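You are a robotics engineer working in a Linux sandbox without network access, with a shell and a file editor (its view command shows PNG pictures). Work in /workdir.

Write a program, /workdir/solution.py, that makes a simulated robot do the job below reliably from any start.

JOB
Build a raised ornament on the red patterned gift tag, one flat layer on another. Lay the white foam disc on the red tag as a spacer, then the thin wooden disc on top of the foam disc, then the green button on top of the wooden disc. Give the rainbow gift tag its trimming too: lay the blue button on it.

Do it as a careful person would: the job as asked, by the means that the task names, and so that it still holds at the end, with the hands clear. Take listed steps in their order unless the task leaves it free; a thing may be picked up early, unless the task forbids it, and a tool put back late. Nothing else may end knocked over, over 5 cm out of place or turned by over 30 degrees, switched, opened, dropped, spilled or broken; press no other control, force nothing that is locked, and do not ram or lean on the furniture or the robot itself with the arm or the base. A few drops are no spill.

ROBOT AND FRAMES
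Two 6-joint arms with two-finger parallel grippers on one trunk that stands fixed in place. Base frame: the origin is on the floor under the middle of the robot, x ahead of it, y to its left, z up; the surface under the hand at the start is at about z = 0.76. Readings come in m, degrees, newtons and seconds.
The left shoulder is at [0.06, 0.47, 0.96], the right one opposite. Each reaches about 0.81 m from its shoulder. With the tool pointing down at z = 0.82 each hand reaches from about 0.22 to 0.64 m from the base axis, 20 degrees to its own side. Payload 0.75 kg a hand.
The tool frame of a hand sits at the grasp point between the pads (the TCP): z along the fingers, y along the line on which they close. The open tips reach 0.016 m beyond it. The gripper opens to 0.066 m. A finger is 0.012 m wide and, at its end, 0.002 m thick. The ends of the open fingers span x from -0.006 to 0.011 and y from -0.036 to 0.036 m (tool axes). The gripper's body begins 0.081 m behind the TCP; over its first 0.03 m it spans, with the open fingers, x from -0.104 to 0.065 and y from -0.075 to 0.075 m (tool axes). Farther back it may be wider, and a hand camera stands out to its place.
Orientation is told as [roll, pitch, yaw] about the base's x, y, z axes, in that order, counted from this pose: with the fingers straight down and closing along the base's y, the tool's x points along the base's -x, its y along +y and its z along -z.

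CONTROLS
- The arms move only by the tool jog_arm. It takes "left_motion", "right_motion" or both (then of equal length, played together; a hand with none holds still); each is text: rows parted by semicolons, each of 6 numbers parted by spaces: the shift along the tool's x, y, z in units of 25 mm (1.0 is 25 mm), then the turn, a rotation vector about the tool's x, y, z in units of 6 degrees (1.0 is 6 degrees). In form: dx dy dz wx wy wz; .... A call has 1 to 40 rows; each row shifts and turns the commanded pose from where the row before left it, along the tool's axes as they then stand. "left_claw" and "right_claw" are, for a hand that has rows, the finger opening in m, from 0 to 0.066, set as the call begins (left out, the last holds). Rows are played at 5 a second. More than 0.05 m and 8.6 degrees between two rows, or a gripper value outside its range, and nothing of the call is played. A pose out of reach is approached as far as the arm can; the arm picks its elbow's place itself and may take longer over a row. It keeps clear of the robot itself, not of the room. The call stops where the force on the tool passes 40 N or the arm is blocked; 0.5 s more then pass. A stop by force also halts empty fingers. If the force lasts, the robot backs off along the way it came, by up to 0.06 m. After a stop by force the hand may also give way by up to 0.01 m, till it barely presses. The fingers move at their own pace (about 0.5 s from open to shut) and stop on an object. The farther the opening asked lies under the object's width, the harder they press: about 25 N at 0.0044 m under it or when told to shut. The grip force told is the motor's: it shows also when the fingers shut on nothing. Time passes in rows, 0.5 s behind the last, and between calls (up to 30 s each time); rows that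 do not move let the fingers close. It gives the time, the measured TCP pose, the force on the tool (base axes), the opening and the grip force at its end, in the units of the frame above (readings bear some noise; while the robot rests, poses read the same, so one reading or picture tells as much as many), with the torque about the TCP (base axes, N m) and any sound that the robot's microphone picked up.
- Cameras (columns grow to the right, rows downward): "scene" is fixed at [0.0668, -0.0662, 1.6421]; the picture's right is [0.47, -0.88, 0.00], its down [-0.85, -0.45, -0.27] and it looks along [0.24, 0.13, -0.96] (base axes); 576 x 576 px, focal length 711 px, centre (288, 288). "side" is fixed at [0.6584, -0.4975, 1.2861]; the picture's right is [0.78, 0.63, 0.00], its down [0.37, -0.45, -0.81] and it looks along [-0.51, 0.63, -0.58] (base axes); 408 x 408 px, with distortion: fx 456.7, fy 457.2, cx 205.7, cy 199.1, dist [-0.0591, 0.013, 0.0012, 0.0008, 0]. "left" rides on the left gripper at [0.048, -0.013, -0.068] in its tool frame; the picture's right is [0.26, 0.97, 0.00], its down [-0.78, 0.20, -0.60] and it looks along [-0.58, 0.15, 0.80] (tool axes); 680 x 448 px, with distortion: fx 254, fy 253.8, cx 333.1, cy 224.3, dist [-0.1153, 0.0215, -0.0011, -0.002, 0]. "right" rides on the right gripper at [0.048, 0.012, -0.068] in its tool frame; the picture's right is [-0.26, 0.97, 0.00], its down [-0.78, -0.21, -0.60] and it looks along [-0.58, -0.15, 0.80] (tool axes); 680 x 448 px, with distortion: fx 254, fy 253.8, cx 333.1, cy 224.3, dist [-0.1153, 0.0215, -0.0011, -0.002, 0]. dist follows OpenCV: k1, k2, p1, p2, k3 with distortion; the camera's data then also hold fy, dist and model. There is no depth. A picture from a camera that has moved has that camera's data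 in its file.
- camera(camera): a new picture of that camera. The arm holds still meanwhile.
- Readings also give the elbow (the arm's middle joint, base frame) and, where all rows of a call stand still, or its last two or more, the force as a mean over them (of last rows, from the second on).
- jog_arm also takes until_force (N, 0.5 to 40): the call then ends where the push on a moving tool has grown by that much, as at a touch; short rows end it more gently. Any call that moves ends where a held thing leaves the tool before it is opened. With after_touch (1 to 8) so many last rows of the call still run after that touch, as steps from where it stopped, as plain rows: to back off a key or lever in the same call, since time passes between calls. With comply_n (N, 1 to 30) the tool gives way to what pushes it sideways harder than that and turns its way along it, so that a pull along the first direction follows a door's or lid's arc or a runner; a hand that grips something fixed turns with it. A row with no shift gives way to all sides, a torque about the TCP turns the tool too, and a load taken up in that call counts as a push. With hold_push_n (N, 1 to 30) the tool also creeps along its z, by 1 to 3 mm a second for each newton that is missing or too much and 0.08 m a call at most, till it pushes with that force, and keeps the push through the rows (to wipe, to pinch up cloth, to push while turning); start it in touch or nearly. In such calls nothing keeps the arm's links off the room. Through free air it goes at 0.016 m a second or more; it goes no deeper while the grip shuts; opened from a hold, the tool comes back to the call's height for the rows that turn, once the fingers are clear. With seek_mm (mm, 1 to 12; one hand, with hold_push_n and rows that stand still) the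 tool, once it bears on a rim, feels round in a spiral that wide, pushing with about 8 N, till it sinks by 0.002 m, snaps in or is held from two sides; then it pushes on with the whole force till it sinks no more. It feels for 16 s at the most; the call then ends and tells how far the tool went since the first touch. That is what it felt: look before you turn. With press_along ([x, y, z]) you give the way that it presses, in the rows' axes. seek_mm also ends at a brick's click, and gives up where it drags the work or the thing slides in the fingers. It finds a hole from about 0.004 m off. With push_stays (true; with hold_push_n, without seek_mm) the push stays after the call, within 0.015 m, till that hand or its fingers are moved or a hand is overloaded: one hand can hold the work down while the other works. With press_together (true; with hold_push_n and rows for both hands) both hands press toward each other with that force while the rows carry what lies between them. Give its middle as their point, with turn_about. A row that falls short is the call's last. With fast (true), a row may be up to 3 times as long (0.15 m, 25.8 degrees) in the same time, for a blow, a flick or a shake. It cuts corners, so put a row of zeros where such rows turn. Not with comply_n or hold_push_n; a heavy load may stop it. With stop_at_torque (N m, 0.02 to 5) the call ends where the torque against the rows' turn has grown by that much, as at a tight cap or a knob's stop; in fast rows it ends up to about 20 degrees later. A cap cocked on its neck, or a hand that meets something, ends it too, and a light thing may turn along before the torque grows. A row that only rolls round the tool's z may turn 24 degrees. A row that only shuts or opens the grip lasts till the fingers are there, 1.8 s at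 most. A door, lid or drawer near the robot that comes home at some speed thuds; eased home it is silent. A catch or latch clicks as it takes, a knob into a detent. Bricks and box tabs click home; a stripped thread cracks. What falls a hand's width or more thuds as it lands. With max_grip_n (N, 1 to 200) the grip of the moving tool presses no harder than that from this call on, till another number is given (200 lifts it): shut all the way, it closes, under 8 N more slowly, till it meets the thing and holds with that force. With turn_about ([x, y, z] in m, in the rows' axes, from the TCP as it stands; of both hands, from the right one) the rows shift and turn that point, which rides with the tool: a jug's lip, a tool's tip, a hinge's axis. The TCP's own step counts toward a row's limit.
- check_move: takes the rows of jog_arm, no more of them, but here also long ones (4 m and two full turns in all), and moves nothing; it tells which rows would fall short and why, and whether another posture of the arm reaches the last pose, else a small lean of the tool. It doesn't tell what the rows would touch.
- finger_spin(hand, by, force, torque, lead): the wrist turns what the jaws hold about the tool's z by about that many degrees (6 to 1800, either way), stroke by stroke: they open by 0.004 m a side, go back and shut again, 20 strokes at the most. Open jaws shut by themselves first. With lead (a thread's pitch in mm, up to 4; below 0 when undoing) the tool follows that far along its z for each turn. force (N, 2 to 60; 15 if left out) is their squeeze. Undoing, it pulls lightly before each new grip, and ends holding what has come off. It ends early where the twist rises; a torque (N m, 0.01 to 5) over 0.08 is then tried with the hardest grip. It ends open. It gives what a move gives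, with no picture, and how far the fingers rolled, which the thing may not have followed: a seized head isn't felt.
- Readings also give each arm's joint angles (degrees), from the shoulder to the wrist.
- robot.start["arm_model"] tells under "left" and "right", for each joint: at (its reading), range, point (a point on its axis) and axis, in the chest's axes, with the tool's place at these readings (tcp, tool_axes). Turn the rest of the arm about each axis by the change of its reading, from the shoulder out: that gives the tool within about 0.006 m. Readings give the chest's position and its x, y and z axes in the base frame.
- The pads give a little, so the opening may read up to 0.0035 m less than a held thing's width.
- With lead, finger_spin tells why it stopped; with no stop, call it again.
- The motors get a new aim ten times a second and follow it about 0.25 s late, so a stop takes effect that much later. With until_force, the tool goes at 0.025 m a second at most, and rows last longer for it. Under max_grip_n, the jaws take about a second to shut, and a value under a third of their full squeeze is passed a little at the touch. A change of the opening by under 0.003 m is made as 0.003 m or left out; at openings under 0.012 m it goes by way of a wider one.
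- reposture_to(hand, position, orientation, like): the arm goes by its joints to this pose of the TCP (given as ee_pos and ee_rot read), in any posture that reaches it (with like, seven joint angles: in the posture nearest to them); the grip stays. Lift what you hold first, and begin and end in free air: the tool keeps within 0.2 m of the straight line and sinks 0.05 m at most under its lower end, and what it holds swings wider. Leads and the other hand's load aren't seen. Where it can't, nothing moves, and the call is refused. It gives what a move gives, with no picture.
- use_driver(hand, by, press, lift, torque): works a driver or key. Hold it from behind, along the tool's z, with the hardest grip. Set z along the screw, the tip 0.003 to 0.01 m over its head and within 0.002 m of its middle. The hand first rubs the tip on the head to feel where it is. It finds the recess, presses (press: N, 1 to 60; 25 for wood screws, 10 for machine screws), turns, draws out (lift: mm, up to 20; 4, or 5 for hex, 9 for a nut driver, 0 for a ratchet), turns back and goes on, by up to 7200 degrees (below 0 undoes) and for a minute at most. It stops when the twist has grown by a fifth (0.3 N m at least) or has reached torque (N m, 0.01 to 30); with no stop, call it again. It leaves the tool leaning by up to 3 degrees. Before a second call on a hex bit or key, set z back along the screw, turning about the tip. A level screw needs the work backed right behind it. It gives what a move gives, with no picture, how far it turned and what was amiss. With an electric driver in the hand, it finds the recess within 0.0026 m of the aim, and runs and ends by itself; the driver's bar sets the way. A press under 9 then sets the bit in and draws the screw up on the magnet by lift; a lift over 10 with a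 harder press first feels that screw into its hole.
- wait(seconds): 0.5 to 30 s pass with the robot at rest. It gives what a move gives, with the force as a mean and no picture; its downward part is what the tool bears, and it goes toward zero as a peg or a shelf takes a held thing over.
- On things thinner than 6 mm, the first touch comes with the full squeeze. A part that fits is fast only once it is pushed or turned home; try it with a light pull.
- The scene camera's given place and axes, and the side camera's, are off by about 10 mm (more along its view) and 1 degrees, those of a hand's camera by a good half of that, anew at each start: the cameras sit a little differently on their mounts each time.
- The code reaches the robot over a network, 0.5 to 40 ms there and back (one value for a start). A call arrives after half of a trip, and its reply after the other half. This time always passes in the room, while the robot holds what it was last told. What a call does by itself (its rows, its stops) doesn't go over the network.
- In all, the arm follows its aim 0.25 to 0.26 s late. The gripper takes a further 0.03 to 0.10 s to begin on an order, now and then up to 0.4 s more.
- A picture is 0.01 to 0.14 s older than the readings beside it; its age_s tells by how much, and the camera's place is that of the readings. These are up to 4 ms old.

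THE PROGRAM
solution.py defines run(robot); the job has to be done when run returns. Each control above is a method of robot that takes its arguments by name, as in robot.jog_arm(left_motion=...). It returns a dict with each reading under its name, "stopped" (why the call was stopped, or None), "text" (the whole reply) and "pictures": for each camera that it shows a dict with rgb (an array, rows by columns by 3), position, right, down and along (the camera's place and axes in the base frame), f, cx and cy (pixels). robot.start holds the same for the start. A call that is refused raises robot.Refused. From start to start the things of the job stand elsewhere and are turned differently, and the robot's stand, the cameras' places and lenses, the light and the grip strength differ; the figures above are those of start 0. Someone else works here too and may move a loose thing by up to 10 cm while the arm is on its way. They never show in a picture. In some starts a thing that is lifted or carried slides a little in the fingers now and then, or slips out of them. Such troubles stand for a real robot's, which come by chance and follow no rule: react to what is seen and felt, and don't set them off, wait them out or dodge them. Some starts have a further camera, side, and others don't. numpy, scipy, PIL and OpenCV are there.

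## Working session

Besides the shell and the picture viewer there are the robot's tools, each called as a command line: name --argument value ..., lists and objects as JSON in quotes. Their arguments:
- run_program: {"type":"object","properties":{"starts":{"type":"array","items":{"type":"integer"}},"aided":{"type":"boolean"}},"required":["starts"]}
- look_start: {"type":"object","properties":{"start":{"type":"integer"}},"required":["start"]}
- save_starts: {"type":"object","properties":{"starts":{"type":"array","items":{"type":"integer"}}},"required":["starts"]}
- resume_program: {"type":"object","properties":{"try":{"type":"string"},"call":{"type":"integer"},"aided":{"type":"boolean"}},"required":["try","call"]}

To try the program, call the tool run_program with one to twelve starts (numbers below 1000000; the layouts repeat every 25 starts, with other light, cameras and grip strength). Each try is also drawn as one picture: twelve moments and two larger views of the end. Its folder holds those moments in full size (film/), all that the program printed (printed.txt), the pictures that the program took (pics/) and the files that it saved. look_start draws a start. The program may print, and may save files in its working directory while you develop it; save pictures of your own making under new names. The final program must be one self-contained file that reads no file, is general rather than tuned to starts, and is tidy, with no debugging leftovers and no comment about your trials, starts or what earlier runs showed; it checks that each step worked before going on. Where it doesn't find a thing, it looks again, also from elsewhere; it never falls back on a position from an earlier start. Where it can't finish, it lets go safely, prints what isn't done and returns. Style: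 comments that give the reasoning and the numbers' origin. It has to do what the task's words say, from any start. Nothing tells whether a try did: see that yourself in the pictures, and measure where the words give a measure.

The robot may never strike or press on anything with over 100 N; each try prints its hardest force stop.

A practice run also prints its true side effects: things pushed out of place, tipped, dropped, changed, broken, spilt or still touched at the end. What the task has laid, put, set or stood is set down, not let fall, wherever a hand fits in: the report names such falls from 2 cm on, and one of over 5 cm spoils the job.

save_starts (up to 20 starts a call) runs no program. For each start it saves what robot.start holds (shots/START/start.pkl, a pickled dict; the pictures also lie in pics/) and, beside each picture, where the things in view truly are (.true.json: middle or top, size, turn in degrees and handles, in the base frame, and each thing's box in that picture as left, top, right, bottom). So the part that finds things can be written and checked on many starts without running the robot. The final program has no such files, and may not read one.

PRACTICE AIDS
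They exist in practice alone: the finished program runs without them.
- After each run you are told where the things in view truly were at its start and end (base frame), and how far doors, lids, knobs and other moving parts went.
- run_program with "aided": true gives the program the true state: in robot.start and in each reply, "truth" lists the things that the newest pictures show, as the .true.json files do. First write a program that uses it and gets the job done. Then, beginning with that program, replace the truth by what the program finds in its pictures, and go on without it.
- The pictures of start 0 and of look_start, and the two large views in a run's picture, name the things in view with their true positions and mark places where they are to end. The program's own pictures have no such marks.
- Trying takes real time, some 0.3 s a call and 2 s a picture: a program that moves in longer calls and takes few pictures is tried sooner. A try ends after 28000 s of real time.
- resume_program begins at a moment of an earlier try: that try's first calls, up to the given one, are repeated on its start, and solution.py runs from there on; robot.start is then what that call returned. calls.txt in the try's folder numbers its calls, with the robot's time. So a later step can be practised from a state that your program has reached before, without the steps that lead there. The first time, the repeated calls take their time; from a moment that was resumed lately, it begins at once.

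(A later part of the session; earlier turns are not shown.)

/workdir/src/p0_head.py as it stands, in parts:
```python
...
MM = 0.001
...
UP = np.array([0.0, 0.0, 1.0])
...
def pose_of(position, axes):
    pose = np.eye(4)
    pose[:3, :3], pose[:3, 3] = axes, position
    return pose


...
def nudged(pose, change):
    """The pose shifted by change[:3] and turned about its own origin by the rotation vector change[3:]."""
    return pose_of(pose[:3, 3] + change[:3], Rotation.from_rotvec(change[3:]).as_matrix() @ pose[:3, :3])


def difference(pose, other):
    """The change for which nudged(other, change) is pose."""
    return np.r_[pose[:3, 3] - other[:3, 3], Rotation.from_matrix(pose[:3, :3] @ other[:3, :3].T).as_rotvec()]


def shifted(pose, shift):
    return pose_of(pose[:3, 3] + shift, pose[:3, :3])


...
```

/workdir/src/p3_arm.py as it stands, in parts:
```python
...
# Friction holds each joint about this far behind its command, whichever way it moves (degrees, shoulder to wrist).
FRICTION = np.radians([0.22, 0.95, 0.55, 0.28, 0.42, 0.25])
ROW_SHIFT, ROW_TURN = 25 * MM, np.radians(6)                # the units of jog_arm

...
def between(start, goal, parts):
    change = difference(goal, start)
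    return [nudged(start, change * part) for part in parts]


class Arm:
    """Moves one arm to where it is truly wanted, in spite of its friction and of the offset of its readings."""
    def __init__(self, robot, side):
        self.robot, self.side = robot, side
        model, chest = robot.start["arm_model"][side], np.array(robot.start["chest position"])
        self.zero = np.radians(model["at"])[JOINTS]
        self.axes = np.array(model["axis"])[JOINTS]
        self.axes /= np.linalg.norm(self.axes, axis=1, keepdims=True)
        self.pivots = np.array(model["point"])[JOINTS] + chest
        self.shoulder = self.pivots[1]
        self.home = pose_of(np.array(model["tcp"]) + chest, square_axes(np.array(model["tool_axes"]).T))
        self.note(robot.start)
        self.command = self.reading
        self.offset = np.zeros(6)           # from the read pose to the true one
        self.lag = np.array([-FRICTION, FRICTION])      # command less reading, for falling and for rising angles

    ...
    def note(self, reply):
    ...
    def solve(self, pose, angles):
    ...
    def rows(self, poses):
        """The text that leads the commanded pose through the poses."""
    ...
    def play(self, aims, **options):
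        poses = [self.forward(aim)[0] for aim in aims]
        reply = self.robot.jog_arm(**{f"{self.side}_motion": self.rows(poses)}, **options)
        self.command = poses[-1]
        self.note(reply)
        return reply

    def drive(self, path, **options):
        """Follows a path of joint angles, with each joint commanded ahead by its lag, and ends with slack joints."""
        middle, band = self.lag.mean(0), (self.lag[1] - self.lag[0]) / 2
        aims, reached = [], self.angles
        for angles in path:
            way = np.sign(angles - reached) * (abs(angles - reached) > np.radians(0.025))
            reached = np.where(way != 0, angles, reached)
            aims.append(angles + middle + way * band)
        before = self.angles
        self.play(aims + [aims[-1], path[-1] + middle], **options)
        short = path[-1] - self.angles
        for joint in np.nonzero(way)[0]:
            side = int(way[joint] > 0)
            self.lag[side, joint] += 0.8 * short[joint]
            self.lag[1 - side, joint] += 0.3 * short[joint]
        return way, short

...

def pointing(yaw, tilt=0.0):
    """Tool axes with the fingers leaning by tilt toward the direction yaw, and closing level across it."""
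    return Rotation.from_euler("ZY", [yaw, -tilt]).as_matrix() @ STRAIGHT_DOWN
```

run_program --starts '[2]' --aided true

```text
start 2: the program ran to its end; ended at 76 s after 97 calls; force stops 0; side effects: none; picture: runs/008_start2/film.png
truly, at the start (base frame, m): spare dauber foam middle [0.415, -0.086, 0.763], turned -138.0 degrees; red gift tag middle [0.383, 0.026, 0.76], turned 15.0 degrees; wooden disc middle [0.504, 0.07, 0.762], turned -114.0 degrees; green button middle [0.466, -0.135, 0.761], turned -114.0 degrees; blue button middle [0.488, 0.133, 0.761], turned 62.0 degrees; rainbow gift tag middle [0.333, 0.198, 0.761], turned 127.0 degrees; gem picker pen middle [0.611, -0.26, 0.765], turned 83.0 degrees; tweezer leg middle [0.621, -0.313, 0.764], turned to -0.0 degrees (shut 0.0, open 5.0); steel tweezers middle [0.612, -0.318, 0.764], turned 177.0 degrees; glue cap middle [0.715, -0.24, 0.77], turned -90.0 degrees; green blank tag middle [0.605, 0.462, 0.76], turned -96.0 degrees; craft mat middle [0.715, 0.0, 0.761], turned -90.0 degrees; white blank tag middle [0.755, 0.268, 0.76], turned -87.0 degrees; cream blank tag middle [0.75, 0.342, 0.76], turned -94.0 degrees; gold glitter word middle [0.77, -0.15, 0.763], turned -90.0 degrees; clear mounting tape middle [0.776, 0.199, 0.765], turned -90.0 degrees
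truly, at the end (base frame, m): spare dauber foam middle [0.415, -0.086, 0.763], turned -138.0 degrees; red gift tag middle [0.383, 0.026, 0.76], turned 15.0 degrees; wooden disc middle [0.504, 0.07, 0.762], turned -114.0 degrees; green button middle [0.466, -0.135, 0.761], turned -114.0 degrees; blue button middle [0.488, 0.133, 0.761], turned 62.0 degrees; rainbow gift tag middle [0.333, 0.198, 0.761], turned 127.0 degrees; gem picker pen middle [0.611, -0.26, 0.765], turned 83.0 degrees; craft mat middle [0.715, 0.0, 0.761], turned -90.0 degrees; craft glue bottle middle [0.774, -0.03, 0.774], turned -90.0 degrees; glue cap middle [0.715, -0.24, 0.77], turned -90.0 degrees; gold glitter word middle [0.77, -0.15, 0.763], turned -90.0 degrees; green blank tag middle [0.605, 0.462, 0.76], turned -96.0 degrees; vellum backing middle [0.77, 0.11, 0.762], turned -90.0 degrees; white blank tag middle [0.755, 0.268, 0.76], turned -87.0 degrees; cream blank tag middle [0.75, 0.342, 0.76], turned -94.0 degrees; clear mounting tape middle [0.776, 0.199, 0.765], turned -90.0 degrees
truly, parts that move: tweezer leg turns from 0 (shut) to 5 (open) degrees: -0 at the start, -0 to -0 on the way, -0 at the end
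-0.6 -1.   3.   0.6] F [-22.2  -0.6] -0.42 [44.1 66.  62.6]
t c [0. 0. 1.] q [-0.6 -0.9  3.1  0.6] F [-22.2   0.5] -0.44 [44.1 65.9 62.6]
t c [0.  0.  1.2] q [ 0.  -0.8  2.9  1.1] F [-23.   0.] -0.44 [44.6 65.  63.5]
t c [0.  0.  1.4] q [ 0.1 -0.9  2.9  1.1] F [-15.2   0.5] -0.41 [44.6 64.9 63.6]
t c [0.  0.  1.6] q [ 0.2 -0.8  2.9  1.1] F [-14.2   1.9] -0.18 [44.6 64.9 63.6]
t c [0.  0.  1.8] q [-0.3 -0.9  2.6  1.5] F [-22.4   0.3] -0.45 [44.9 64.4 64.3]
t c [0. 0. 2.] q [-0.1 -0.9  2.7  1.5] F [-15.2  -0.2] -0.42 [44.9 64.4 64.3]
t c [0.  0.  1.8] q [-0.1 -0.8  2.7  1.5] F [-14.4   0.1] -0.38 [44.9 64.3 64.3]
t c [0.  0.  1.5] q [-0.1 -0.8  2.7  1.5] F [-14.3   0.1] -0.40 [45.  64.3 64.3]
t c [0.  0.  1.2] q [ 0.6 -0.3  2.2  1.3] F [11.   2.7] 0.43 [45.  64.4 63.9]
t c [0.  0.  0.9] q [ 0.  -0.5 -0.6  1.2] F [12.8  1.9] 0.46 [45.  65.  63.3]
t c [0.  0.  0.6] q [-0.  -0.6 -0.9  1.2] F [11.2  2.3] 0.42 [45.  65.  63.2]
t c [0.  0.  0.3] q [-0.8 -0.7 -4.8  1. ] F [15.9  0.9] 0.47 [45.  65.8 62.2]
t c [0. 0. 0.] q [-0.7 -0.6 -5.3  0.9] F [17.3  0.5] 0.46 [45.  66.  61.9]
t c [ 0.   0.  -0.3] q [-1.5 -0.6 -9.4  0.7] F [20.3 -1.6] 0.43 [45.  66.8 60.9]
t c [ 0.   0.  -0.6] q [-1.5 -0.6 -9.4  0.7] F [19.8 -1.6] 0.48 [45.  66.9 60.9]
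t c [ 0.   0.  -0.9] q [ -2.1  -0.6 -10.8   0.6] F [19.7 -1.4] 0.47 [45.  67.1 60.5]
t c [ 0.   0.  -1.2] q [ -3.8  -0.7 -15.5   0.5] F [23.6 -3.7] 0.43 [45.  68.1 59.5]
up c [ 0. 30.  0.] q [-4.7 -0.8  9.4  1.7] F [-1.8 -9.3] -0.36 [43.5 65.6 64.6]
dn c [0. 0. 0.] q [ 1.9 -1.3  5.9 -0.6] F [3.3 4.4] 0.43 [43.6 66.5 61.4]
up c [ 0. 30.  0.] q [-5.6 -1.1  8.9  1.9] F [-1.5 -7.6] -0.39 [43.5 65.7 64.7]
dn c [0. 0. 0.] q [ 1.1 -1.1  5.5 -0.5] F [6.6 4.6] 0.44 [43.5 66.6 61.4]
up c [ 1. 30.  0.] q [-4.7 -0.8 10.5  1.7] F [-2.6 -8.5] -0.37 [43.5 65.5 64.8]
dn c [1. 0. 0.] q [ 2.8 -1.   6.9 -0.7] F [4.9 4.9] 0.48 [43.7 66.1 61.6]
up c [ 2. 30.  0.] q [-1.5 -0.9 14.1  1.3] F [-7.3 -5.6] -0.42 [43.6 64.6 65.2]
dn c [2. 0. 0.] q [ 3.8 -0.9  8.1 -0.7] F [4.6 5.9] 0.44 [43.8 65.7 61.8]
up c [ 3. 30.  0.] q [-1.  -0.9 14.9  1.4] F [-7.5 -7.3] -0.41 [43.7 64.2 65.5]
dn c [3. 0. 0.] q [ 5.3 -1.   8.5 -0.7] F [5.5 5.4] 0.42 [44.  65.1 62.2]
up c [-3. 30.  0.] q [-3.  -1.  13.3  1. ] F [22.8 -4.4] -0.41 [43.1 65.6 64.3]
dn c [-3.  0.  0.] q [-0.6 -0.8  6.7 -0.6] F [7.  4.7] 0.44 [43.1 67.3 61.1]
up c [ 0. 30.  0.] q [-2.2 -0.8 17.2  1. ] F [-9.  -5.1] -0.40 [43.  65.1 64.9]
dn c [0. 0. 0.] q [ 2.  -0.9  8.4 -0.7] F [4.6 5.4] 0.46 [43.3 66.4 61.6]
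```

```bash
cd /workdir; cat runs/008_start2/printed.txt | head -84
```

```text
in c [ 0. 30.  0.] q [-2.4 -2.4 33.4  0.2] F [-20.1   0.1] 0.38 [41.2 65.3 65.7]
dn c [0. 0. 0.] q [ 2.3 -2.2  7.9 -0.6] F [4.7 5.3] 0.44 [43.5 66.2 61.8]
z c [ 0.  -0.7  0. ] q [ 2.1 -2.3  6.4 -0.6] F [5.  5.2] 0.44 [43.6 66.3 61.5]
z c [ 0.  -1.4  0. ] q [ 1.9 -2.2  6.1 -0.6] F [4.2 5.2] 0.42 [43.6 66.3 61.5]
z c [ 0.  -2.1  0. ] q [ 1.5 -2.   4.5 -0.5] F [-2.3  5.4] 0.31 [43.7 66.5 61.4]
z c [ 0.  -2.8  0. ] q [ 1.6 -2.   3.6 -0.5] F [3.4 5.3] 0.45 [43.8 66.5 61.3]
z c [ 0.  -3.5  0. ] q [ 1.9 -2.2  2.6 -0.5] F [1.6 5.4] 0.45 [43.9 66.5 61.1]
z c [ 0.  -4.2  0. ] q [ 1.8 -2.2  2.2 -0.5] F [-1.9  4.3] 0.42 [43.9 66.5 61.1]
z c [ 0.  -4.9  0. ] q [ 2.  -1.8  1.2 -0.5] F [1.5 3.5] 0.48 [44.  66.5 61. ]
z c [ 0.  -5.6  0. ] q [ 1.8 -1.9  0.4 -0.6] F [6.5 5. ] 0.51 [44.  66.7 60.7]
z c [ 0.  -6.3  0. ] q [ 1.7 -1.9  0.2 -0.6] F [5.1 5.3] 0.42 [44.1 66.7 60.7]
z c [ 0. -7.  0.] q [ 1.3 -1.9 -0.3 -0.5] F [-3.1  3.6] 0.32 [44.1 66.8 60.7]
z c [ 0.  -7.7  0. ] q [ 1.3 -1.9 -0.4 -0.5] F [-0.2  4.1] 0.46 [44.1 66.8 60.7]
z c [ 0.  -8.4  0. ] q [ 1.6 -1.7 -1.7 -0.5] F [-0.9  5. ] 0.46 [44.2 66.8 60.5]
z c [ 0.  -9.1  0. ] q [ 1.6 -1.7 -1.9 -0.5] F [-1.9  4.9] 0.46 [44.3 66.8 60.5]
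z c [ 0.  -9.8  0. ] q [ 1.7 -1.7 -3.1 -0.5] F [-0.8  4.9] 0.45 [44.4 66.8 60.4]
z c [ 0. -8.  0.] q [ 1.7 -1.7 -3.3 -0.5] F [-4.8  3.9] 0.08 [44.4 66.8 60.4]
z c [ 0.  -6.5  0. ] q [ 1.6 -1.7 -3.3 -0.5] F [-7.2  1. ] -0.34 [44.4 66.8 60.4]
z c [ 0. -5.  0.] q [ 1.  -1.6 -3.5 -0.3] F [-10.8  -0.4] -0.43 [44.4 66.8 60.5]
z c [ 0.  -3.5  0. ] q [ 0.7 -1.6 -3.5 -0.2] F [-12.1  -0.5] -0.43 [44.4 66.8 60.7]
z c [ 0. -2.  0.] q [ 0.  -1.6 -3.5  0. ] F [-9.4 -0.6] -0.41 [44.4 66.8 60.9]
z c [ 0.  -0.5  0. ] q [-0.9 -1.4 -3.4  0.3] F [-13.4  -1.2] -0.42 [44.4 66.8 61.3]
z c [0. 1. 0.] q [-0.8 -1.4 -3.3  0.3] F [ 0.6 -1.4] -0.28 [44.4 66.7 61.3]
z c [0.  2.5 0. ] q [-1.5 -1.3 -3.3  0.5] F [-2.6 -3.6] -0.42 [44.4 66.7 61.5]
z c [0. 4. 0.] q [-2.1 -1.4 -2.5  0.7] F [-14.1  -3.9] -0.45 [44.4 66.6 61.8]
z c [0.  5.5 0. ] q [-2.5 -1.4 -2.3  0.9] F [-12.8  -4. ] -0.42 [44.4 66.5 62. ]
z c [0. 7. 0.] q [-2.6 -1.3 -2.1  0.9] F [-7.3 -3.5] -0.43 [44.4 66.5 62.1]
z c [0.  8.5 0. ] q [-2.7 -1.2 -1.8  1. ] F [-6.7 -4.3] -0.45 [44.3 66.5 62.2]
z c [ 0. 10.  0.] q [-3.3 -1.1 -1.6  1.2] F [-5.3 -4.3] -0.40 [44.3 66.4 62.5]
z c [ 0.  11.5  0. ] q [-3.3 -1.1 -1.   1.3] F [-7.  -6.1] -0.42 [44.3 66.3 62.7]
z c [ 0. 13.  0.] q [-3.9 -1.  -0.7  1.5] F [-7.3 -6.5] -0.46 [44.3 66.3 62.9]
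z c [ 0.  14.5  0. ] q [-3.5 -0.9  0.6  1.5] F [-7.6 -6.2] -0.45 [44.3 66.  63.2]
z c [ 0. 16.  0.] q [-3.6 -0.9  0.9  1.5] F [-1.8 -6.8] -0.45 [44.3 66.  63.3]
z c [ 0.  17.5  0. ] q [-4.1 -1.1  1.3  1.6] F [-0.1 -6.5] -0.44 [44.2 65.9 63.5]
up c [ 0. 30.  0.] q [-5.4 -1.  10.1  2. ] F [-3.3 -7. ] -0.43 [43.6 65.4 65.1]
dn c [0. 0. 0.] q [ 2.7 -1.   7.8 -0.6] F [5.3 5.6] 0.43 [43.7 66.  61.8]
r c [0.7 0.  0. ] q [ 2.5 -1.   6.7 -0.6] F [5.4 5.4] 0.44 [43.7 66.1 61.7]
r c [1.4 0.  0. ] q [ 2.  -1.   5.5 -0.4] F [-7.3  4. ] 0.08 [43.8 66.1 61.7]
r c [2.1 0.  0. ] q [ 1.9 -0.9  3.5 -0.2] F [-22.8  -0.4] -0.45 [44.1 66.  61.7]
r c [2.8 0.  0. ] q [ 2.  -0.9  3.6 -0.3] F [-21.5   0.9] -0.40 [44.1 66.  61.7]
r c [3.5 0.  0. ] q [ 3.5 -1.   4.1 -0.3] F [-23.2   0.5] -0.42 [44.3 65.4 62. ]
r c [4.2 0.  0. ] q [ 4.2 -1.   3.9 -0.3] F [-21.9   0.3] -0.44 [44.5 65.1 62.1]
r c [4.9 0.  0. ] q [ 5.1 -1.1  3.5 -0.3] F [-22.6   0.1] -0.44 [44.6 64.9 62.2]
r c [5.6 0.  0. ] q [ 5.7 -1.1  3.1 -0.3] F [-23.    0.3] -0.45 [44.8 64.6 62.3]
r c [6.3 0.  0. ] q [ 5.8 -1.   3.3 -0.3] F [-21.6   0.3] -0.43 [44.8 64.6 62.3]
r c [7. 0. 0.] q [ 6.5 -1.1  3.8 -0.3] F [-23.2   0.5] -0.47 [45.  64.3 62.5]
r c [7.7 0.  0. ] q [ 7.  -1.   3.1 -0.3] F [-22.6  -0.1] -0.48 [45.2 64.  62.6]
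r c [7. 0. 0.] q [ 7.2 -1.   3.2 -0.3] F [-22.9   0.4] -0.42 [45.2 64.  62.6]
r c [6. 0. 0.] q [ 6.8 -0.7  2.5 -0.2] F [9.8 3.5] 0.26 [45.2 64.  62.6]
r c [5. 0. 0.] q [ 5.1 -0.8  0.4 -0. ] F [11.4  2.9] 0.43 [45.2 64.4 62.4]
r c [4. 0. 0.] q [ 4.3 -0.8 -0.9  0.2] F [12.5  2.3] 0.48 [45.2 64.7 62.3]
r c [3. 0. 0.] q [ 2.6 -0.7 -3.3  0.4] F [14.6  1.2] 0.44 [45.2 65.2 62.1]
r c [2. 0. 0.] q [ 1.6 -0.9 -4.8  0.6] F [16.9  0.1] 0.47 [45.2 65.5 62. ]
r c [1. 0. 0.] q [-0.1 -0.9 -6.9  0.9] F [18.  -0.1] 0.42 [45.2 65.9 61.9]
r c [0. 0. 0.] q [-1.3 -0.9 -8.9  1.1] F [19.5 -0.5] 0.43 [45.2 66.2 61.7]
r c [-1.  0.  0.] q [ -3.2  -0.8 -10.6   1.3] F [21.1 -2.5] 0.46 [45.2 66.6 61.5]
r c [-2.  0.  0.] q [ -3.9  -0.9 -11.7   1.3] F [21.3 -1.8] 0.44 [45.2 66.9 61.3]
r c [-3.  0.  0.] q [ -5.2  -1.1 -13.3   1.5] F [22.3 -3.1] 0.45 [45.2 67.2 61.2]
r c [-4.  0.  0.] q [ -6.9  -1.  -15.5   1.7] F [24.8 -4.4] 0.47 [45.1 67.8 60.8]
r c [-5.  0.  0.] q [ -7.6  -0.9 -15.2   1.7] F [25.2 -4.8] 0.43 [44.9 68.1 60.7]
up c [ 0. 30.  0.] q [-5.4 -0.8 10.3  1.9] F [-2.7 -8.5] -0.31 [43.5 65.6 64.9]
dn c [0. 0. 0.] q [ 0.2 -0.9  5.2 -0.3] F [8.3 4.2] 0.45 [43.5 66.7 61.6]
t c [0.  0.  0.2] q [ 0.2 -0.9  5.  -0.3] F [1.7 3.8] 0.29 [43.5 66.7 61.5]
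t c [0.  0.  0.4] q [-0.3 -0.7  3.4  0.2] F [-22.2   0.2] -0.43 [43.9 66.3 62. ]
t c [0.  0.  0.6] q [-0.2 -0.7  3.4  0.2] F [-21.2  -0.7] -0.45 [43.9 66.3 62.1]
t c [0.  0.  0.8] q [-0.6 -1.   3.   0.6] F [-22.2  -0.6] -0.42 [44.1 66.  62.6]
t c [0. 0. 1.] q [-0.6 -0.9  3.1  0.6] F [-22.2   0.5] -0.44 [44.1 65.9 62.6]
t c [0.  0.  1.2] q [ 0.  -0.8  2.9  1.1] F [-23.   0.] -0.44 [44.6 65.  63.5]
t c [0.  0.  1.4] q [ 0.1 -0.9  2.9  1.1] F [-15.2   0.5] -0.41 [44.6 64.9 63.6]
t c [0.  0.  1.6] q [ 0.2 -0.8  2.9  1.1] F [-14.2   1.9] -0.18 [44.6 64.9 63.6]
t c [0.  0.  1.8] q [-0.3 -0.9  2.6  1.5] F [-22.4   0.3] -0.45 [44.9 64.4 64.3]
t c [0. 0. 2.] q [-0.1 -0.9  2.7  1.5] F [-15.2  -0.2] -0.42 [44.9 64.4 64.3]
t c [0.  0.  1.8] q [-0.1 -0.8  2.7  1.5] F [-14.4   0.1] -0.38 [44.9 64.3 64.3]
t c [0.  0.  1.5] q [-0.1 -0.8  2.7  1.5] F [-14.3   0.1] -0.40 [45.  64.3 64.3]
t c [0.  0.  1.2] q [ 0.6 -0.3  2.2  1.3] F [11.   2.7] 0.43 [45.  64.4 63.9]
t c [0.  0.  0.9] q [ 0.  -0.5 -0.6  1.2] F [12.8  1.9] 0.46 [45.  65.  63.3]
t c [0.  0.  0.6] q [-0.  -0.6 -0.9  1.2] F [11.2  2.3] 0.42 [45.  65.  63.2]
t c [0.  0.  0.3] q [-0.8 -0.7 -4.8  1. ] F [15.9  0.9] 0.47 [45.  65.8 62.2]
t c [0. 0. 0.] q [-0.7 -0.6 -5.3  0.9] F [17.3  0.5] 0.46 [45.  66.  61.9]
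t c [ 0.   0.  -0.3] q [-1.5 -0.6 -9.4  0.7] F [20.3 -1.6] 0.43 [45.  66.8 60.9]
t c [ 0.   0.  -0.6] q [-1.5 -0.6 -9.4  0.7] F [19.8 -1.6] 0.48 [45.  66.9 60.9]
t c [ 0.   0.  -0.9] q [ -2.1  -0.6 -10.8   0.6] F [19.7 -1.4] 0.47 [45.  67.1 60.5]
t c [ 0.   0.  -1.2] q [ -3.8  -0.7 -15.5   0.5] F [23.6 -3.7] 0.43 [45.  68.1 59.5]
up c [ 0. 30.  0.] q [-4.7 -0.8  9.4  1.7] F [-1.8 -9.3] -0.36 [43.5 65.6 64.6]
```

```bash
cd /workdir; python3 - <<'E'
s=open('src/p3_arm.py').read()
i=s.index('    def drive(self');j=s.index('def pointing')
s=s[:i]+'''    def travel(self, goal, pace=25 * MM, **options):
        """A straight move, good to a few millimetres: each joint is commanded ahead by its friction."""
        goal = nudged(goal, -self.offset)
        change = difference(goal, self.reading)
        size = max(np.linalg.norm(change[:3]) / pace, np.linalg.norm(change[3:]) / np.radians(5))
        count = min(int(1.5 * size) + 2, 30)
        parts = np.arange(1, count + 1) / count
        aims, angles = [], self.angles
        for pose in between(self.reading, goal, parts ** 2 * (3 - 2 * parts)):      # eased at both ends
            before, angles = angles, self.solve(pose, angles)
            aims.append(angles + self.sag + FRICTION * np.tanh((angles - before) / np.radians(0.03)))
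        self.play(aims + [angles + self.sag], **options)

    def arrive(self, goal, tries=5):
        """Gets to the goal exactly. Friction repeats if every joint comes the same way each time, so the miss of
        one short run-up, from above, is made good in the next."""
        goal = nudged(goal, -self.offset)
        angles = self.solve(goal, self.angles)
        for k in range(tries):
            aim = angles + self.sag + np.sign(RUN_UP) * FRICTION
            self.play([aim - RUN_UP * part for part in (1, 1, 0.6, 0.3, 0.1, 0)])
            self.sag += 0.8 * (angles - self.angles)
            miss = difference(self.reading, goal)
            print('arr',k,miss[:3]*1000,np.degrees(miss[3:]),'sag',np.degrees(self.sag))
            if np.hypot(miss[0], miss[1]) < 0.6 * MM and abs(miss[2]) < 3 * MM and np.hypot(miss[3], miss[4]) < 0.008 and False:
                break

    def sink(self, depth):
        goal = shifted(self.command, -depth * UP)
        self.note(self.robot.jog_arm(**{f"{self.side}_motion": self.rows([goal])}))
        self.command = goal

    def slacken(self, **options):
        self.play([self.angles + self.sag], **options)


'''+s[j:]
s=s.replace('''        self.lag = np.array([-FRICTION, FRICTION])      # command less reading, for falling and for rising angles''','''        self.sag = np.zeros(6)              # command less reading at which the joints are slack''')
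s=s.replace('''ROW_SHIFT, ROW''','''RUN_UP = np.radians([0.9, 3.0, 1.5, 1.2, -2.0, 0.9])
ROW_SHIFT, ROW''')
s=s.replace('[0.22, 0.95, 0.55, 0.28, 0.42, 0.25]','[0.22, 0.95, 0.4, 0.28, 0.42, 0.25]')
open('src/p3_arm.py','w').write(s)
E
cat > dev/t_ctl.py <<'E'


def run(robot):
    np.set_printoptions(precision=2,suppress=True,linewidth=190)
    for side,s in(('right',-1),):
        a=Arm(robot,side)
        def rep(tag,goal):
            e=difference(a.tool,goal)
            print(tag,(e[:3]*1000).round(1),np.degrees(e[3:]).round(1),a.force[2])
        for p,tilt,dy in(((.35,s*.25),0,0),((.43,s*.05),8,20),((.3,s*.1),0,-40),((.46,-s*.0),15,0)):
            yaw=np.arctan2(p[1]-s*.47,p[0]-.06)+np.radians(dy)
            G=lambda z,d=(0,0):pose_of([p[0]+d[0],p[1]+d[1],z],pointing(yaw,np.radians(tilt)))
            a.travel(G(.84));rep('far',G(.84))
            a.arrive(G(.825),3)
            g=G(.815,(.003,-.002));a.arrive(g,4)
            a.sink(.006);rep('sink6',g)
            for i in range(5): a.sink(.0008);rep('sink',g)
            a.slacken();rep('slack',g)
            a.note(robot.wait(seconds=2));rep('wait',g)
            g=a.tool
            a.travel(shifted(g,.006*UP));rep('up6',g)
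            a.travel(shifted(g,.03*UP));rep('up30',g)
        a.travel(pose_of([.36,s*.43,.95],pointing(0)))
E
cat src/p0_head.py src/p3_arm.py dev/t_ctl.py > solution.py
```

```text
(no output)
```

run_program --starts '[2]' --aided true

```text
start 2: the program ran to its end; ended at 109 s after 73 calls; force stops 0; side effects: none; picture: runs/009_start2/film.png
truly, at the start (base frame, m): spare dauber foam middle [0.415, -0.086, 0.763], turned -138.0 degrees; red gift tag middle [0.383, 0.026, 0.76], turned 15.0 degrees; wooden disc middle [0.504, 0.07, 0.762], turned -114.0 degrees; green button middle [0.466, -0.135, 0.761], turned -114.0 degrees; blue button middle [0.488, 0.133, 0.761], turned 62.0 degrees; rainbow gift tag middle [0.333, 0.198, 0.761], turned 127.0 degrees; gem picker pen middle [0.611, -0.26, 0.765], turned 83.0 degrees; tweezer leg middle [0.621, -0.313, 0.764], turned to -0.0 degrees (shut 0.0, open 5.0); steel tweezers middle [0.612, -0.318, 0.764], turned 177.0 degrees; glue cap middle [0.715, -0.24, 0.77], turned -90.0 degrees; green blank tag middle [0.605, 0.462, 0.76], turned -96.0 degrees; craft mat middle [0.715, 0.0, 0.761], turned -90.0 degrees; white blank tag middle [0.755, 0.268, 0.76], turned -87.0 degrees; cream blank tag middle [0.75, 0.342, 0.76], turned -94.0 degrees; gold glitter word middle [0.77, -0.15, 0.763], turned -90.0 degrees; clear mounting tape middle [0.776, 0.199, 0.765], turned -90.0 degrees
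truly, at the end (base frame, m): spare dauber foam middle [0.415, -0.086, 0.763], turned -138.0 degrees; red gift tag middle [0.383, 0.026, 0.76], turned 15.0 degrees; wooden disc middle [0.504, 0.07, 0.762], turned -114.0 degrees; green button middle [0.466, -0.135, 0.761], turned -114.0 degrees; blue button middle [0.488, 0.133, 0.761], turned 62.0 degrees; rainbow gift tag middle [0.333, 0.198, 0.761], turned 127.0 degrees; steel tweezers middle [0.612, -0.318, 0.764], turned 177.0 degrees; green blank tag middle [0.605, 0.462, 0.76], turned -96.0 degrees; white blank tag middle [0.755, 0.268, 0.76], turned -87.0 degrees; gold gem box lid middle [0.723, -0.375, 0.776], turned to -0.0 degrees (shut 0.0, open 150.0); gold gem box middle [0.725, -0.375, 0.768], turned -104.0 degrees; cream blank tag middle [0.75, 0.342, 0.76], turned -94.0 degrees; embossing folder lid middle [0.639, -0.704, 0.798], turned to -0.0 degrees (shut 0.0, open 115.0); clear mounting tape middle [0.776, 0.199, 0.765], turned -90.0 degrees; press bed middle [0.64, -0.705, 0.791], slid to 0.0 (shut 0.0, open 0.21); blue blank tag middle [0.61, 0.538, 0.76], turned -85.0 degrees
truly, parts that move: tweezer leg turns from 0 (shut) to 5 (open) degrees: -0 at the start, -0 to -0 on the way, -0 at the end; gold gem box lid turns from 0 (shut) to 150 (open) degrees: -0 at the start, -0 to -0 on the way, -0 at the end; embossing folder lid turns from 0 (shut) to 115 (open) degrees: -0 at the start, -0 to -0 on the way, -0 at the end; press bed slides from 0 (shut) to 210 (open) mm: 0 at the start, 0 to 0 on the way, 0 at the end
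 0.2  0.2 -8.2] [-0.  -0.1 -0. ] 5.6
sink [ 0.   0.1 -9.3] [ 0.  -0.2 -0. ] 4.4
sink [-0.1  0.  -9.5] [-0.  -0.1 -0. ] 4.4
sink [  0.   -0.1 -10.1] [-0.  -0.1 -0. ] 4.6
slack [  0.   -0.3 -10.1] [-0.1 -0.2 -0. ] -0.3
wait [  0.1  -0.3 -10. ] [-0.1 -0.2 -0. ] -1.0
up6 [ 0.  -1.2  2.2] [-0.4  0.4  0. ] -1.9
up30 [-1.3 -3.4 22.1] [-0.9  0.5  0.1] -3.9
far [ 1.2 -2.  -1. ] [-0.1 -0.1  0.2] -1.0
arr 0 [ 0.1 -1.   0.6] [ 0.06 -0.19 -0.03] sag [-0.14 -0.15 -0.    0.05  0.09 -0.17]
arr 1 [-0.1 -0.4 -0.8] [ 0.    0.   -0.13] sag [-0.12 -0.17 -0.12  0.05  0.23 -0.26]
arr 2 [0.3 0.  1.2] [ 0.1   0.03 -0.13] sag [-0.07 -0.06 -0.09 -0.02  0.14 -0.27]
arr 0 [0.1 0.2 0.4] [-0.16 -0.15  0.37] sag [-0.15 -0.08  0.01  0.19  0.02 -0.18]
arr 1 [ 1.1 -0.3  0.4] [ 0.07  0.12 -0.33] sag [ 0.01 -0.09  0.11  0.05 -0.08 -0.2 ]
arr 2 [ 0.1 -0.5 -0.2] [0.   0.   0.17] sag [ 0.05 -0.06  0.02  0.05 -0.02 -0.03]
arr 3 [-0.3  0.4  0.5] [ 0.12 -0.38  0.07] sag [-0.09  0.09 -0.16  0.31  0.26 -0.27]
sink6 [-1.2  0.4 -5.9] [ 0.1 -0.3  0.1] 5.2
sink [-1.2  0.5 -7.6] [-0.  -0.3  0.1] 5.6
sink [-1.4  0.5 -8.9] [-0.  -0.3  0.1] 5.1
sink [-1.5  0.5 -9.1] [-0.  -0.2  0.1] 4.7
sink [ -1.2   0.6 -10.1] [ 0.1 -0.3  0.1] 4.5
sink [ -1.6   0.5 -10.8] [ 0.1 -0.3  0.1] 5.8
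slack [ -2.    0.  -10.9] [-0.1 -0.1  0.1] -2.2
wait [ -2.    0.  -10.7] [-0.2 -0.2  0.1] -0.9
up6 [-1.4 -2.6  2.3] [-0.7  0.4  0. ] -2.7
up30 [-1.9 -2.6 25.3] [-0.7  0.5  0. ] -4.1
far [-0.8 -0.6 -0.2] [-0.3  0.5  0.1] -0.8
arr 0 [-1.7  0.5 -3.2] [-0.27  0.61  0.08] sag [-0.14 -0.36  0.29  0.05 -0.23 -0.18]
arr 1 [ 0.5  0.5 -1. ] [ 0.01 -0.14  0.07] sag [-0.15 -0.5   0.4   0.12 -0.12 -0.16]
arr 2 [-1.2 -0.3 -1.6] [0.04 0.35 0.08] sag [-0.13 -0.51  0.2  -0.16 -0.06  0.01]
arr 0 [ 0.6 -0.2  0.6] [-0.26 -0.16  0.02] sag [-0.16 -0.6   0.47  0.1  -0.33 -0.08]
arr 1 [-0.2  0.3 -0.7] [ 0.13  0.15 -0.45] sag [-0.17 -0.66  0.49  0.04 -0.28 -0.44]
arr 2 [0.9 0.1 0.8] [0.06 0.07 0.13] sag [-0.08 -0.76  0.81 -0.1  -0.5  -0.21]
arr 3 [ 0.6 -1.   0.3] [-0.05 -0.21  0.15] sag [-0.03 -0.59  0.51  0.02 -0.29 -0.07]
sink6 [-0.4  0.  -7. ] [-0.  -0.2  0.1] 4.5
sink [-0.8 -0.4 -8.1] [-0.  -0.2  0.1] 3.9
sink [-0.9 -0.4 -8.4] [-0.1 -0.1  0.1] 4.8
sink [-0.7 -0.4 -8.8] [-0.1 -0.1  0.1] 5.5
sink [-0.6 -0.2 -9.3] [-0.  -0.2  0.1] 4.7
sink [ -1.1  -0.6 -10.7] [-0.1 -0.1  0.1] 4.7
slack [ -0.9  -0.8 -10.7] [-0.2 -0.2  0.1] -0.7
wait [ -1.   -0.8 -10.7] [-0.3 -0.2  0.2] -0.6
up6 [-1.4 -1.3 -0.5] [-0.5  0.4  0. ] -1.9
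up30 [-2.3 -2.3 19.6] [-0.8  0.7  0. ] -2.4
```

```bash
cd /workdir; cat runs/009_start2/printed.txt | head -50
```

```text
far [-0.2  0.2 -1.2] [ 0.2  0.3 -0.1] -1.5
arr 0 [-0.5  1.1 -0.2] [ 0.3   0.1  -0.18] sag [-0.02 -0.01 -0.02 -0.33  0.11  0.06]
arr 1 [-0.7  1.  -1.7] [0.08 0.06 0.02] sag [-0.13 -0.2  -0.07 -0.44  0.35  0.04]
arr 2 [ 0.  -0.1  0.7] [-0.1  -0.2   0.02] sag [-0.2  -0.08 -0.12 -0.22  0.36 -0.18]
arr 0 [0.3 0.6 0.3] [0.22 0.04 0.02] sag [-0.15 -0.07 -0.07 -0.45  0.38  0.04]
arr 1 [-0.6  0.1 -0.7] [-0.16 -0.12  0.12] sag [-0.3  -0.1  -0.17 -0.22  0.51 -0.16]
arr 2 [ 0.6 -0.7  0.4] [ 0.12  0.34 -0.29] sag [-0.05 -0.14 -0.01 -0.55  0.23  0.09]
arr 3 [-0.1  0.2 -0.4] [-0.1  -0.2   0.22] sag [-0.17 -0.15 -0.08 -0.33  0.39 -0.01]
sink6 [-0.2  0.3 -6.4] [-0.1 -0.2  0.2] 6.0
sink [ 0.1  0.4 -7.1] [-0.  -0.1  0.2] 6.0
sink [-0.4  0.3 -8.1] [-0.1 -0.1  0.2] 6.3
sink [-0.5  0.3 -8.3] [-0.1 -0.1  0.2] 5.8
sink [-0.3  0.4 -9.1] [-0.  -0.1  0.2] 6.5
sink [ -0.7   0.3 -10.1] [-0.1 -0.1  0.2] 5.8
slack [ -1.2   0.  -10. ] [-0.1  0.   0.2] -3.5
wait [-1.1 -0.1 -9.7] [-0.2  0.1  0.2] -3.2
up6 [-0.3 -1.4  5.7] [-0.3  0.3  0. ] -2.4
up30 [-1.2 -0.8 29. ] [-0.4  0.4  0.1] -3.3
far [-0.9 -2.9  0.6] [-0.5  0.3  0.2] 1.3
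arr 0 [-0.3 -1.7 -1.7] [-0.22 -0.02 -0.24] sag [-0.14 -0.09 -0.46 -0.16  0.6  -0.23]
arr 1 [ 1.4 -0.2 -0.4] [-0.24  0.2  -0.01] sag [-0.05 -0.43  0.15 -0.15  0.08 -0.18]
arr 2 [0.2 0.  1.4] [-0.01 -0.31  0.04] sag [-0.11 -0.25  0.02  0.07  0.18 -0.28]
arr 0 [ 0.3 -1.1  0.5] [-0.11  0.26 -0.09] sag [ 0.01 -0.26  0.13 -0.02 -0.13 -0.22]
arr 1 [-1.4  0.7 -1.1] [-0.06  0.13  0.29] sag [-0.1  -0.34  0.12 -0.09 -0.14 -0.06]
arr 2 [-0.6  0.9  0.1] [ 0.13  0.06 -0.01] sag [-0.15 -0.35  0.14 -0.2  -0.11 -0.08]
arr 3 [0.9 0.4 0.6] [ 0.02 -0.22  0.05] sag [-0.16 -0.37  0.27 -0.07 -0.09 -0.09]
sink6 [ 0.5  0.2 -5.5] [ 0.  -0.2 -0. ] 4.9
sink [ 0.4  0.2 -5.9] [ 0.  -0.2 -0. ] 4.3
sink [ 0.2  0.2 -8.2] [-0.  -0.1 -0. ] 5.6
sink [ 0.   0.1 -9.3] [ 0.  -0.2 -0. ] 4.4
sink [-0.1  0.  -9.5] [-0.  -0.1 -0. ] 4.4
sink [  0.   -0.1 -10.1] [-0.  -0.1 -0. ] 4.6
slack [  0.   -0.3 -10.1] [-0.1 -0.2 -0. ] -0.3
wait [  0.1  -0.3 -10. ] [-0.1 -0.2 -0. ] -1.0
up6 [ 0.  -1.2  2.2] [-0.4  0.4  0. ] -1.9
up30 [-1.3 -3.4 22.1] [-0.9  0.5  0.1] -3.9
far [ 1.2 -2.  -1. ] [-0.1 -0.1  0.2] -1.0
arr 0 [ 0.1 -1.   0.6] [ 0.06 -0.19 -0.03] sag [-0.14 -0.15 -0.    0.05  0.09 -0.17]
arr 1 [-0.1 -0.4 -0.8] [ 0.    0.   -0.13] sag [-0.12 -0.17 -0.12  0.05  0.23 -0.26]
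arr 2 [0.3 0.  1.2] [ 0.1   0.03 -0.13] sag [-0.07 -0.06 -0.09 -0.02  0.14 -0.27]
arr 0 [0.1 0.2 0.4] [-0.16 -0.15  0.37] sag [-0.15 -0.08  0.01  0.19  0.02 -0.18]
arr 1 [ 1.1 -0.3  0.4] [ 0.07  0.12 -0.33] sag [ 0.01 -0.09  0.11  0.05 -0.08 -0.2 ]
arr 2 [ 0.1 -0.5 -0.2] [0.   0.   0.17] sag [ 0.05 -0.06  0.02  0.05 -0.02 -0.03]
arr 3 [-0.3  0.4  0.5] [ 0.12 -0.38  0.07] sag [-0.09  0.09 -0.16  0.31  0.26 -0.27]
sink6 [-1.2  0.4 -5.9] [ 0.1 -0.3  0.1] 5.2
sink [-1.2  0.5 -7.6] [-0.  -0.3  0.1] 5.6
sink [-1.4  0.5 -8.9] [-0.  -0.3  0.1] 5.1
sink [-1.5  0.5 -9.1] [-0.  -0.2  0.1] 4.7
sink [ -1.2   0.6 -10.1] [ 0.1 -0.3  0.1] 4.5
sink [ -1.6   0.5 -10.8] [ 0.1 -0.3  0.1] 5.8
```

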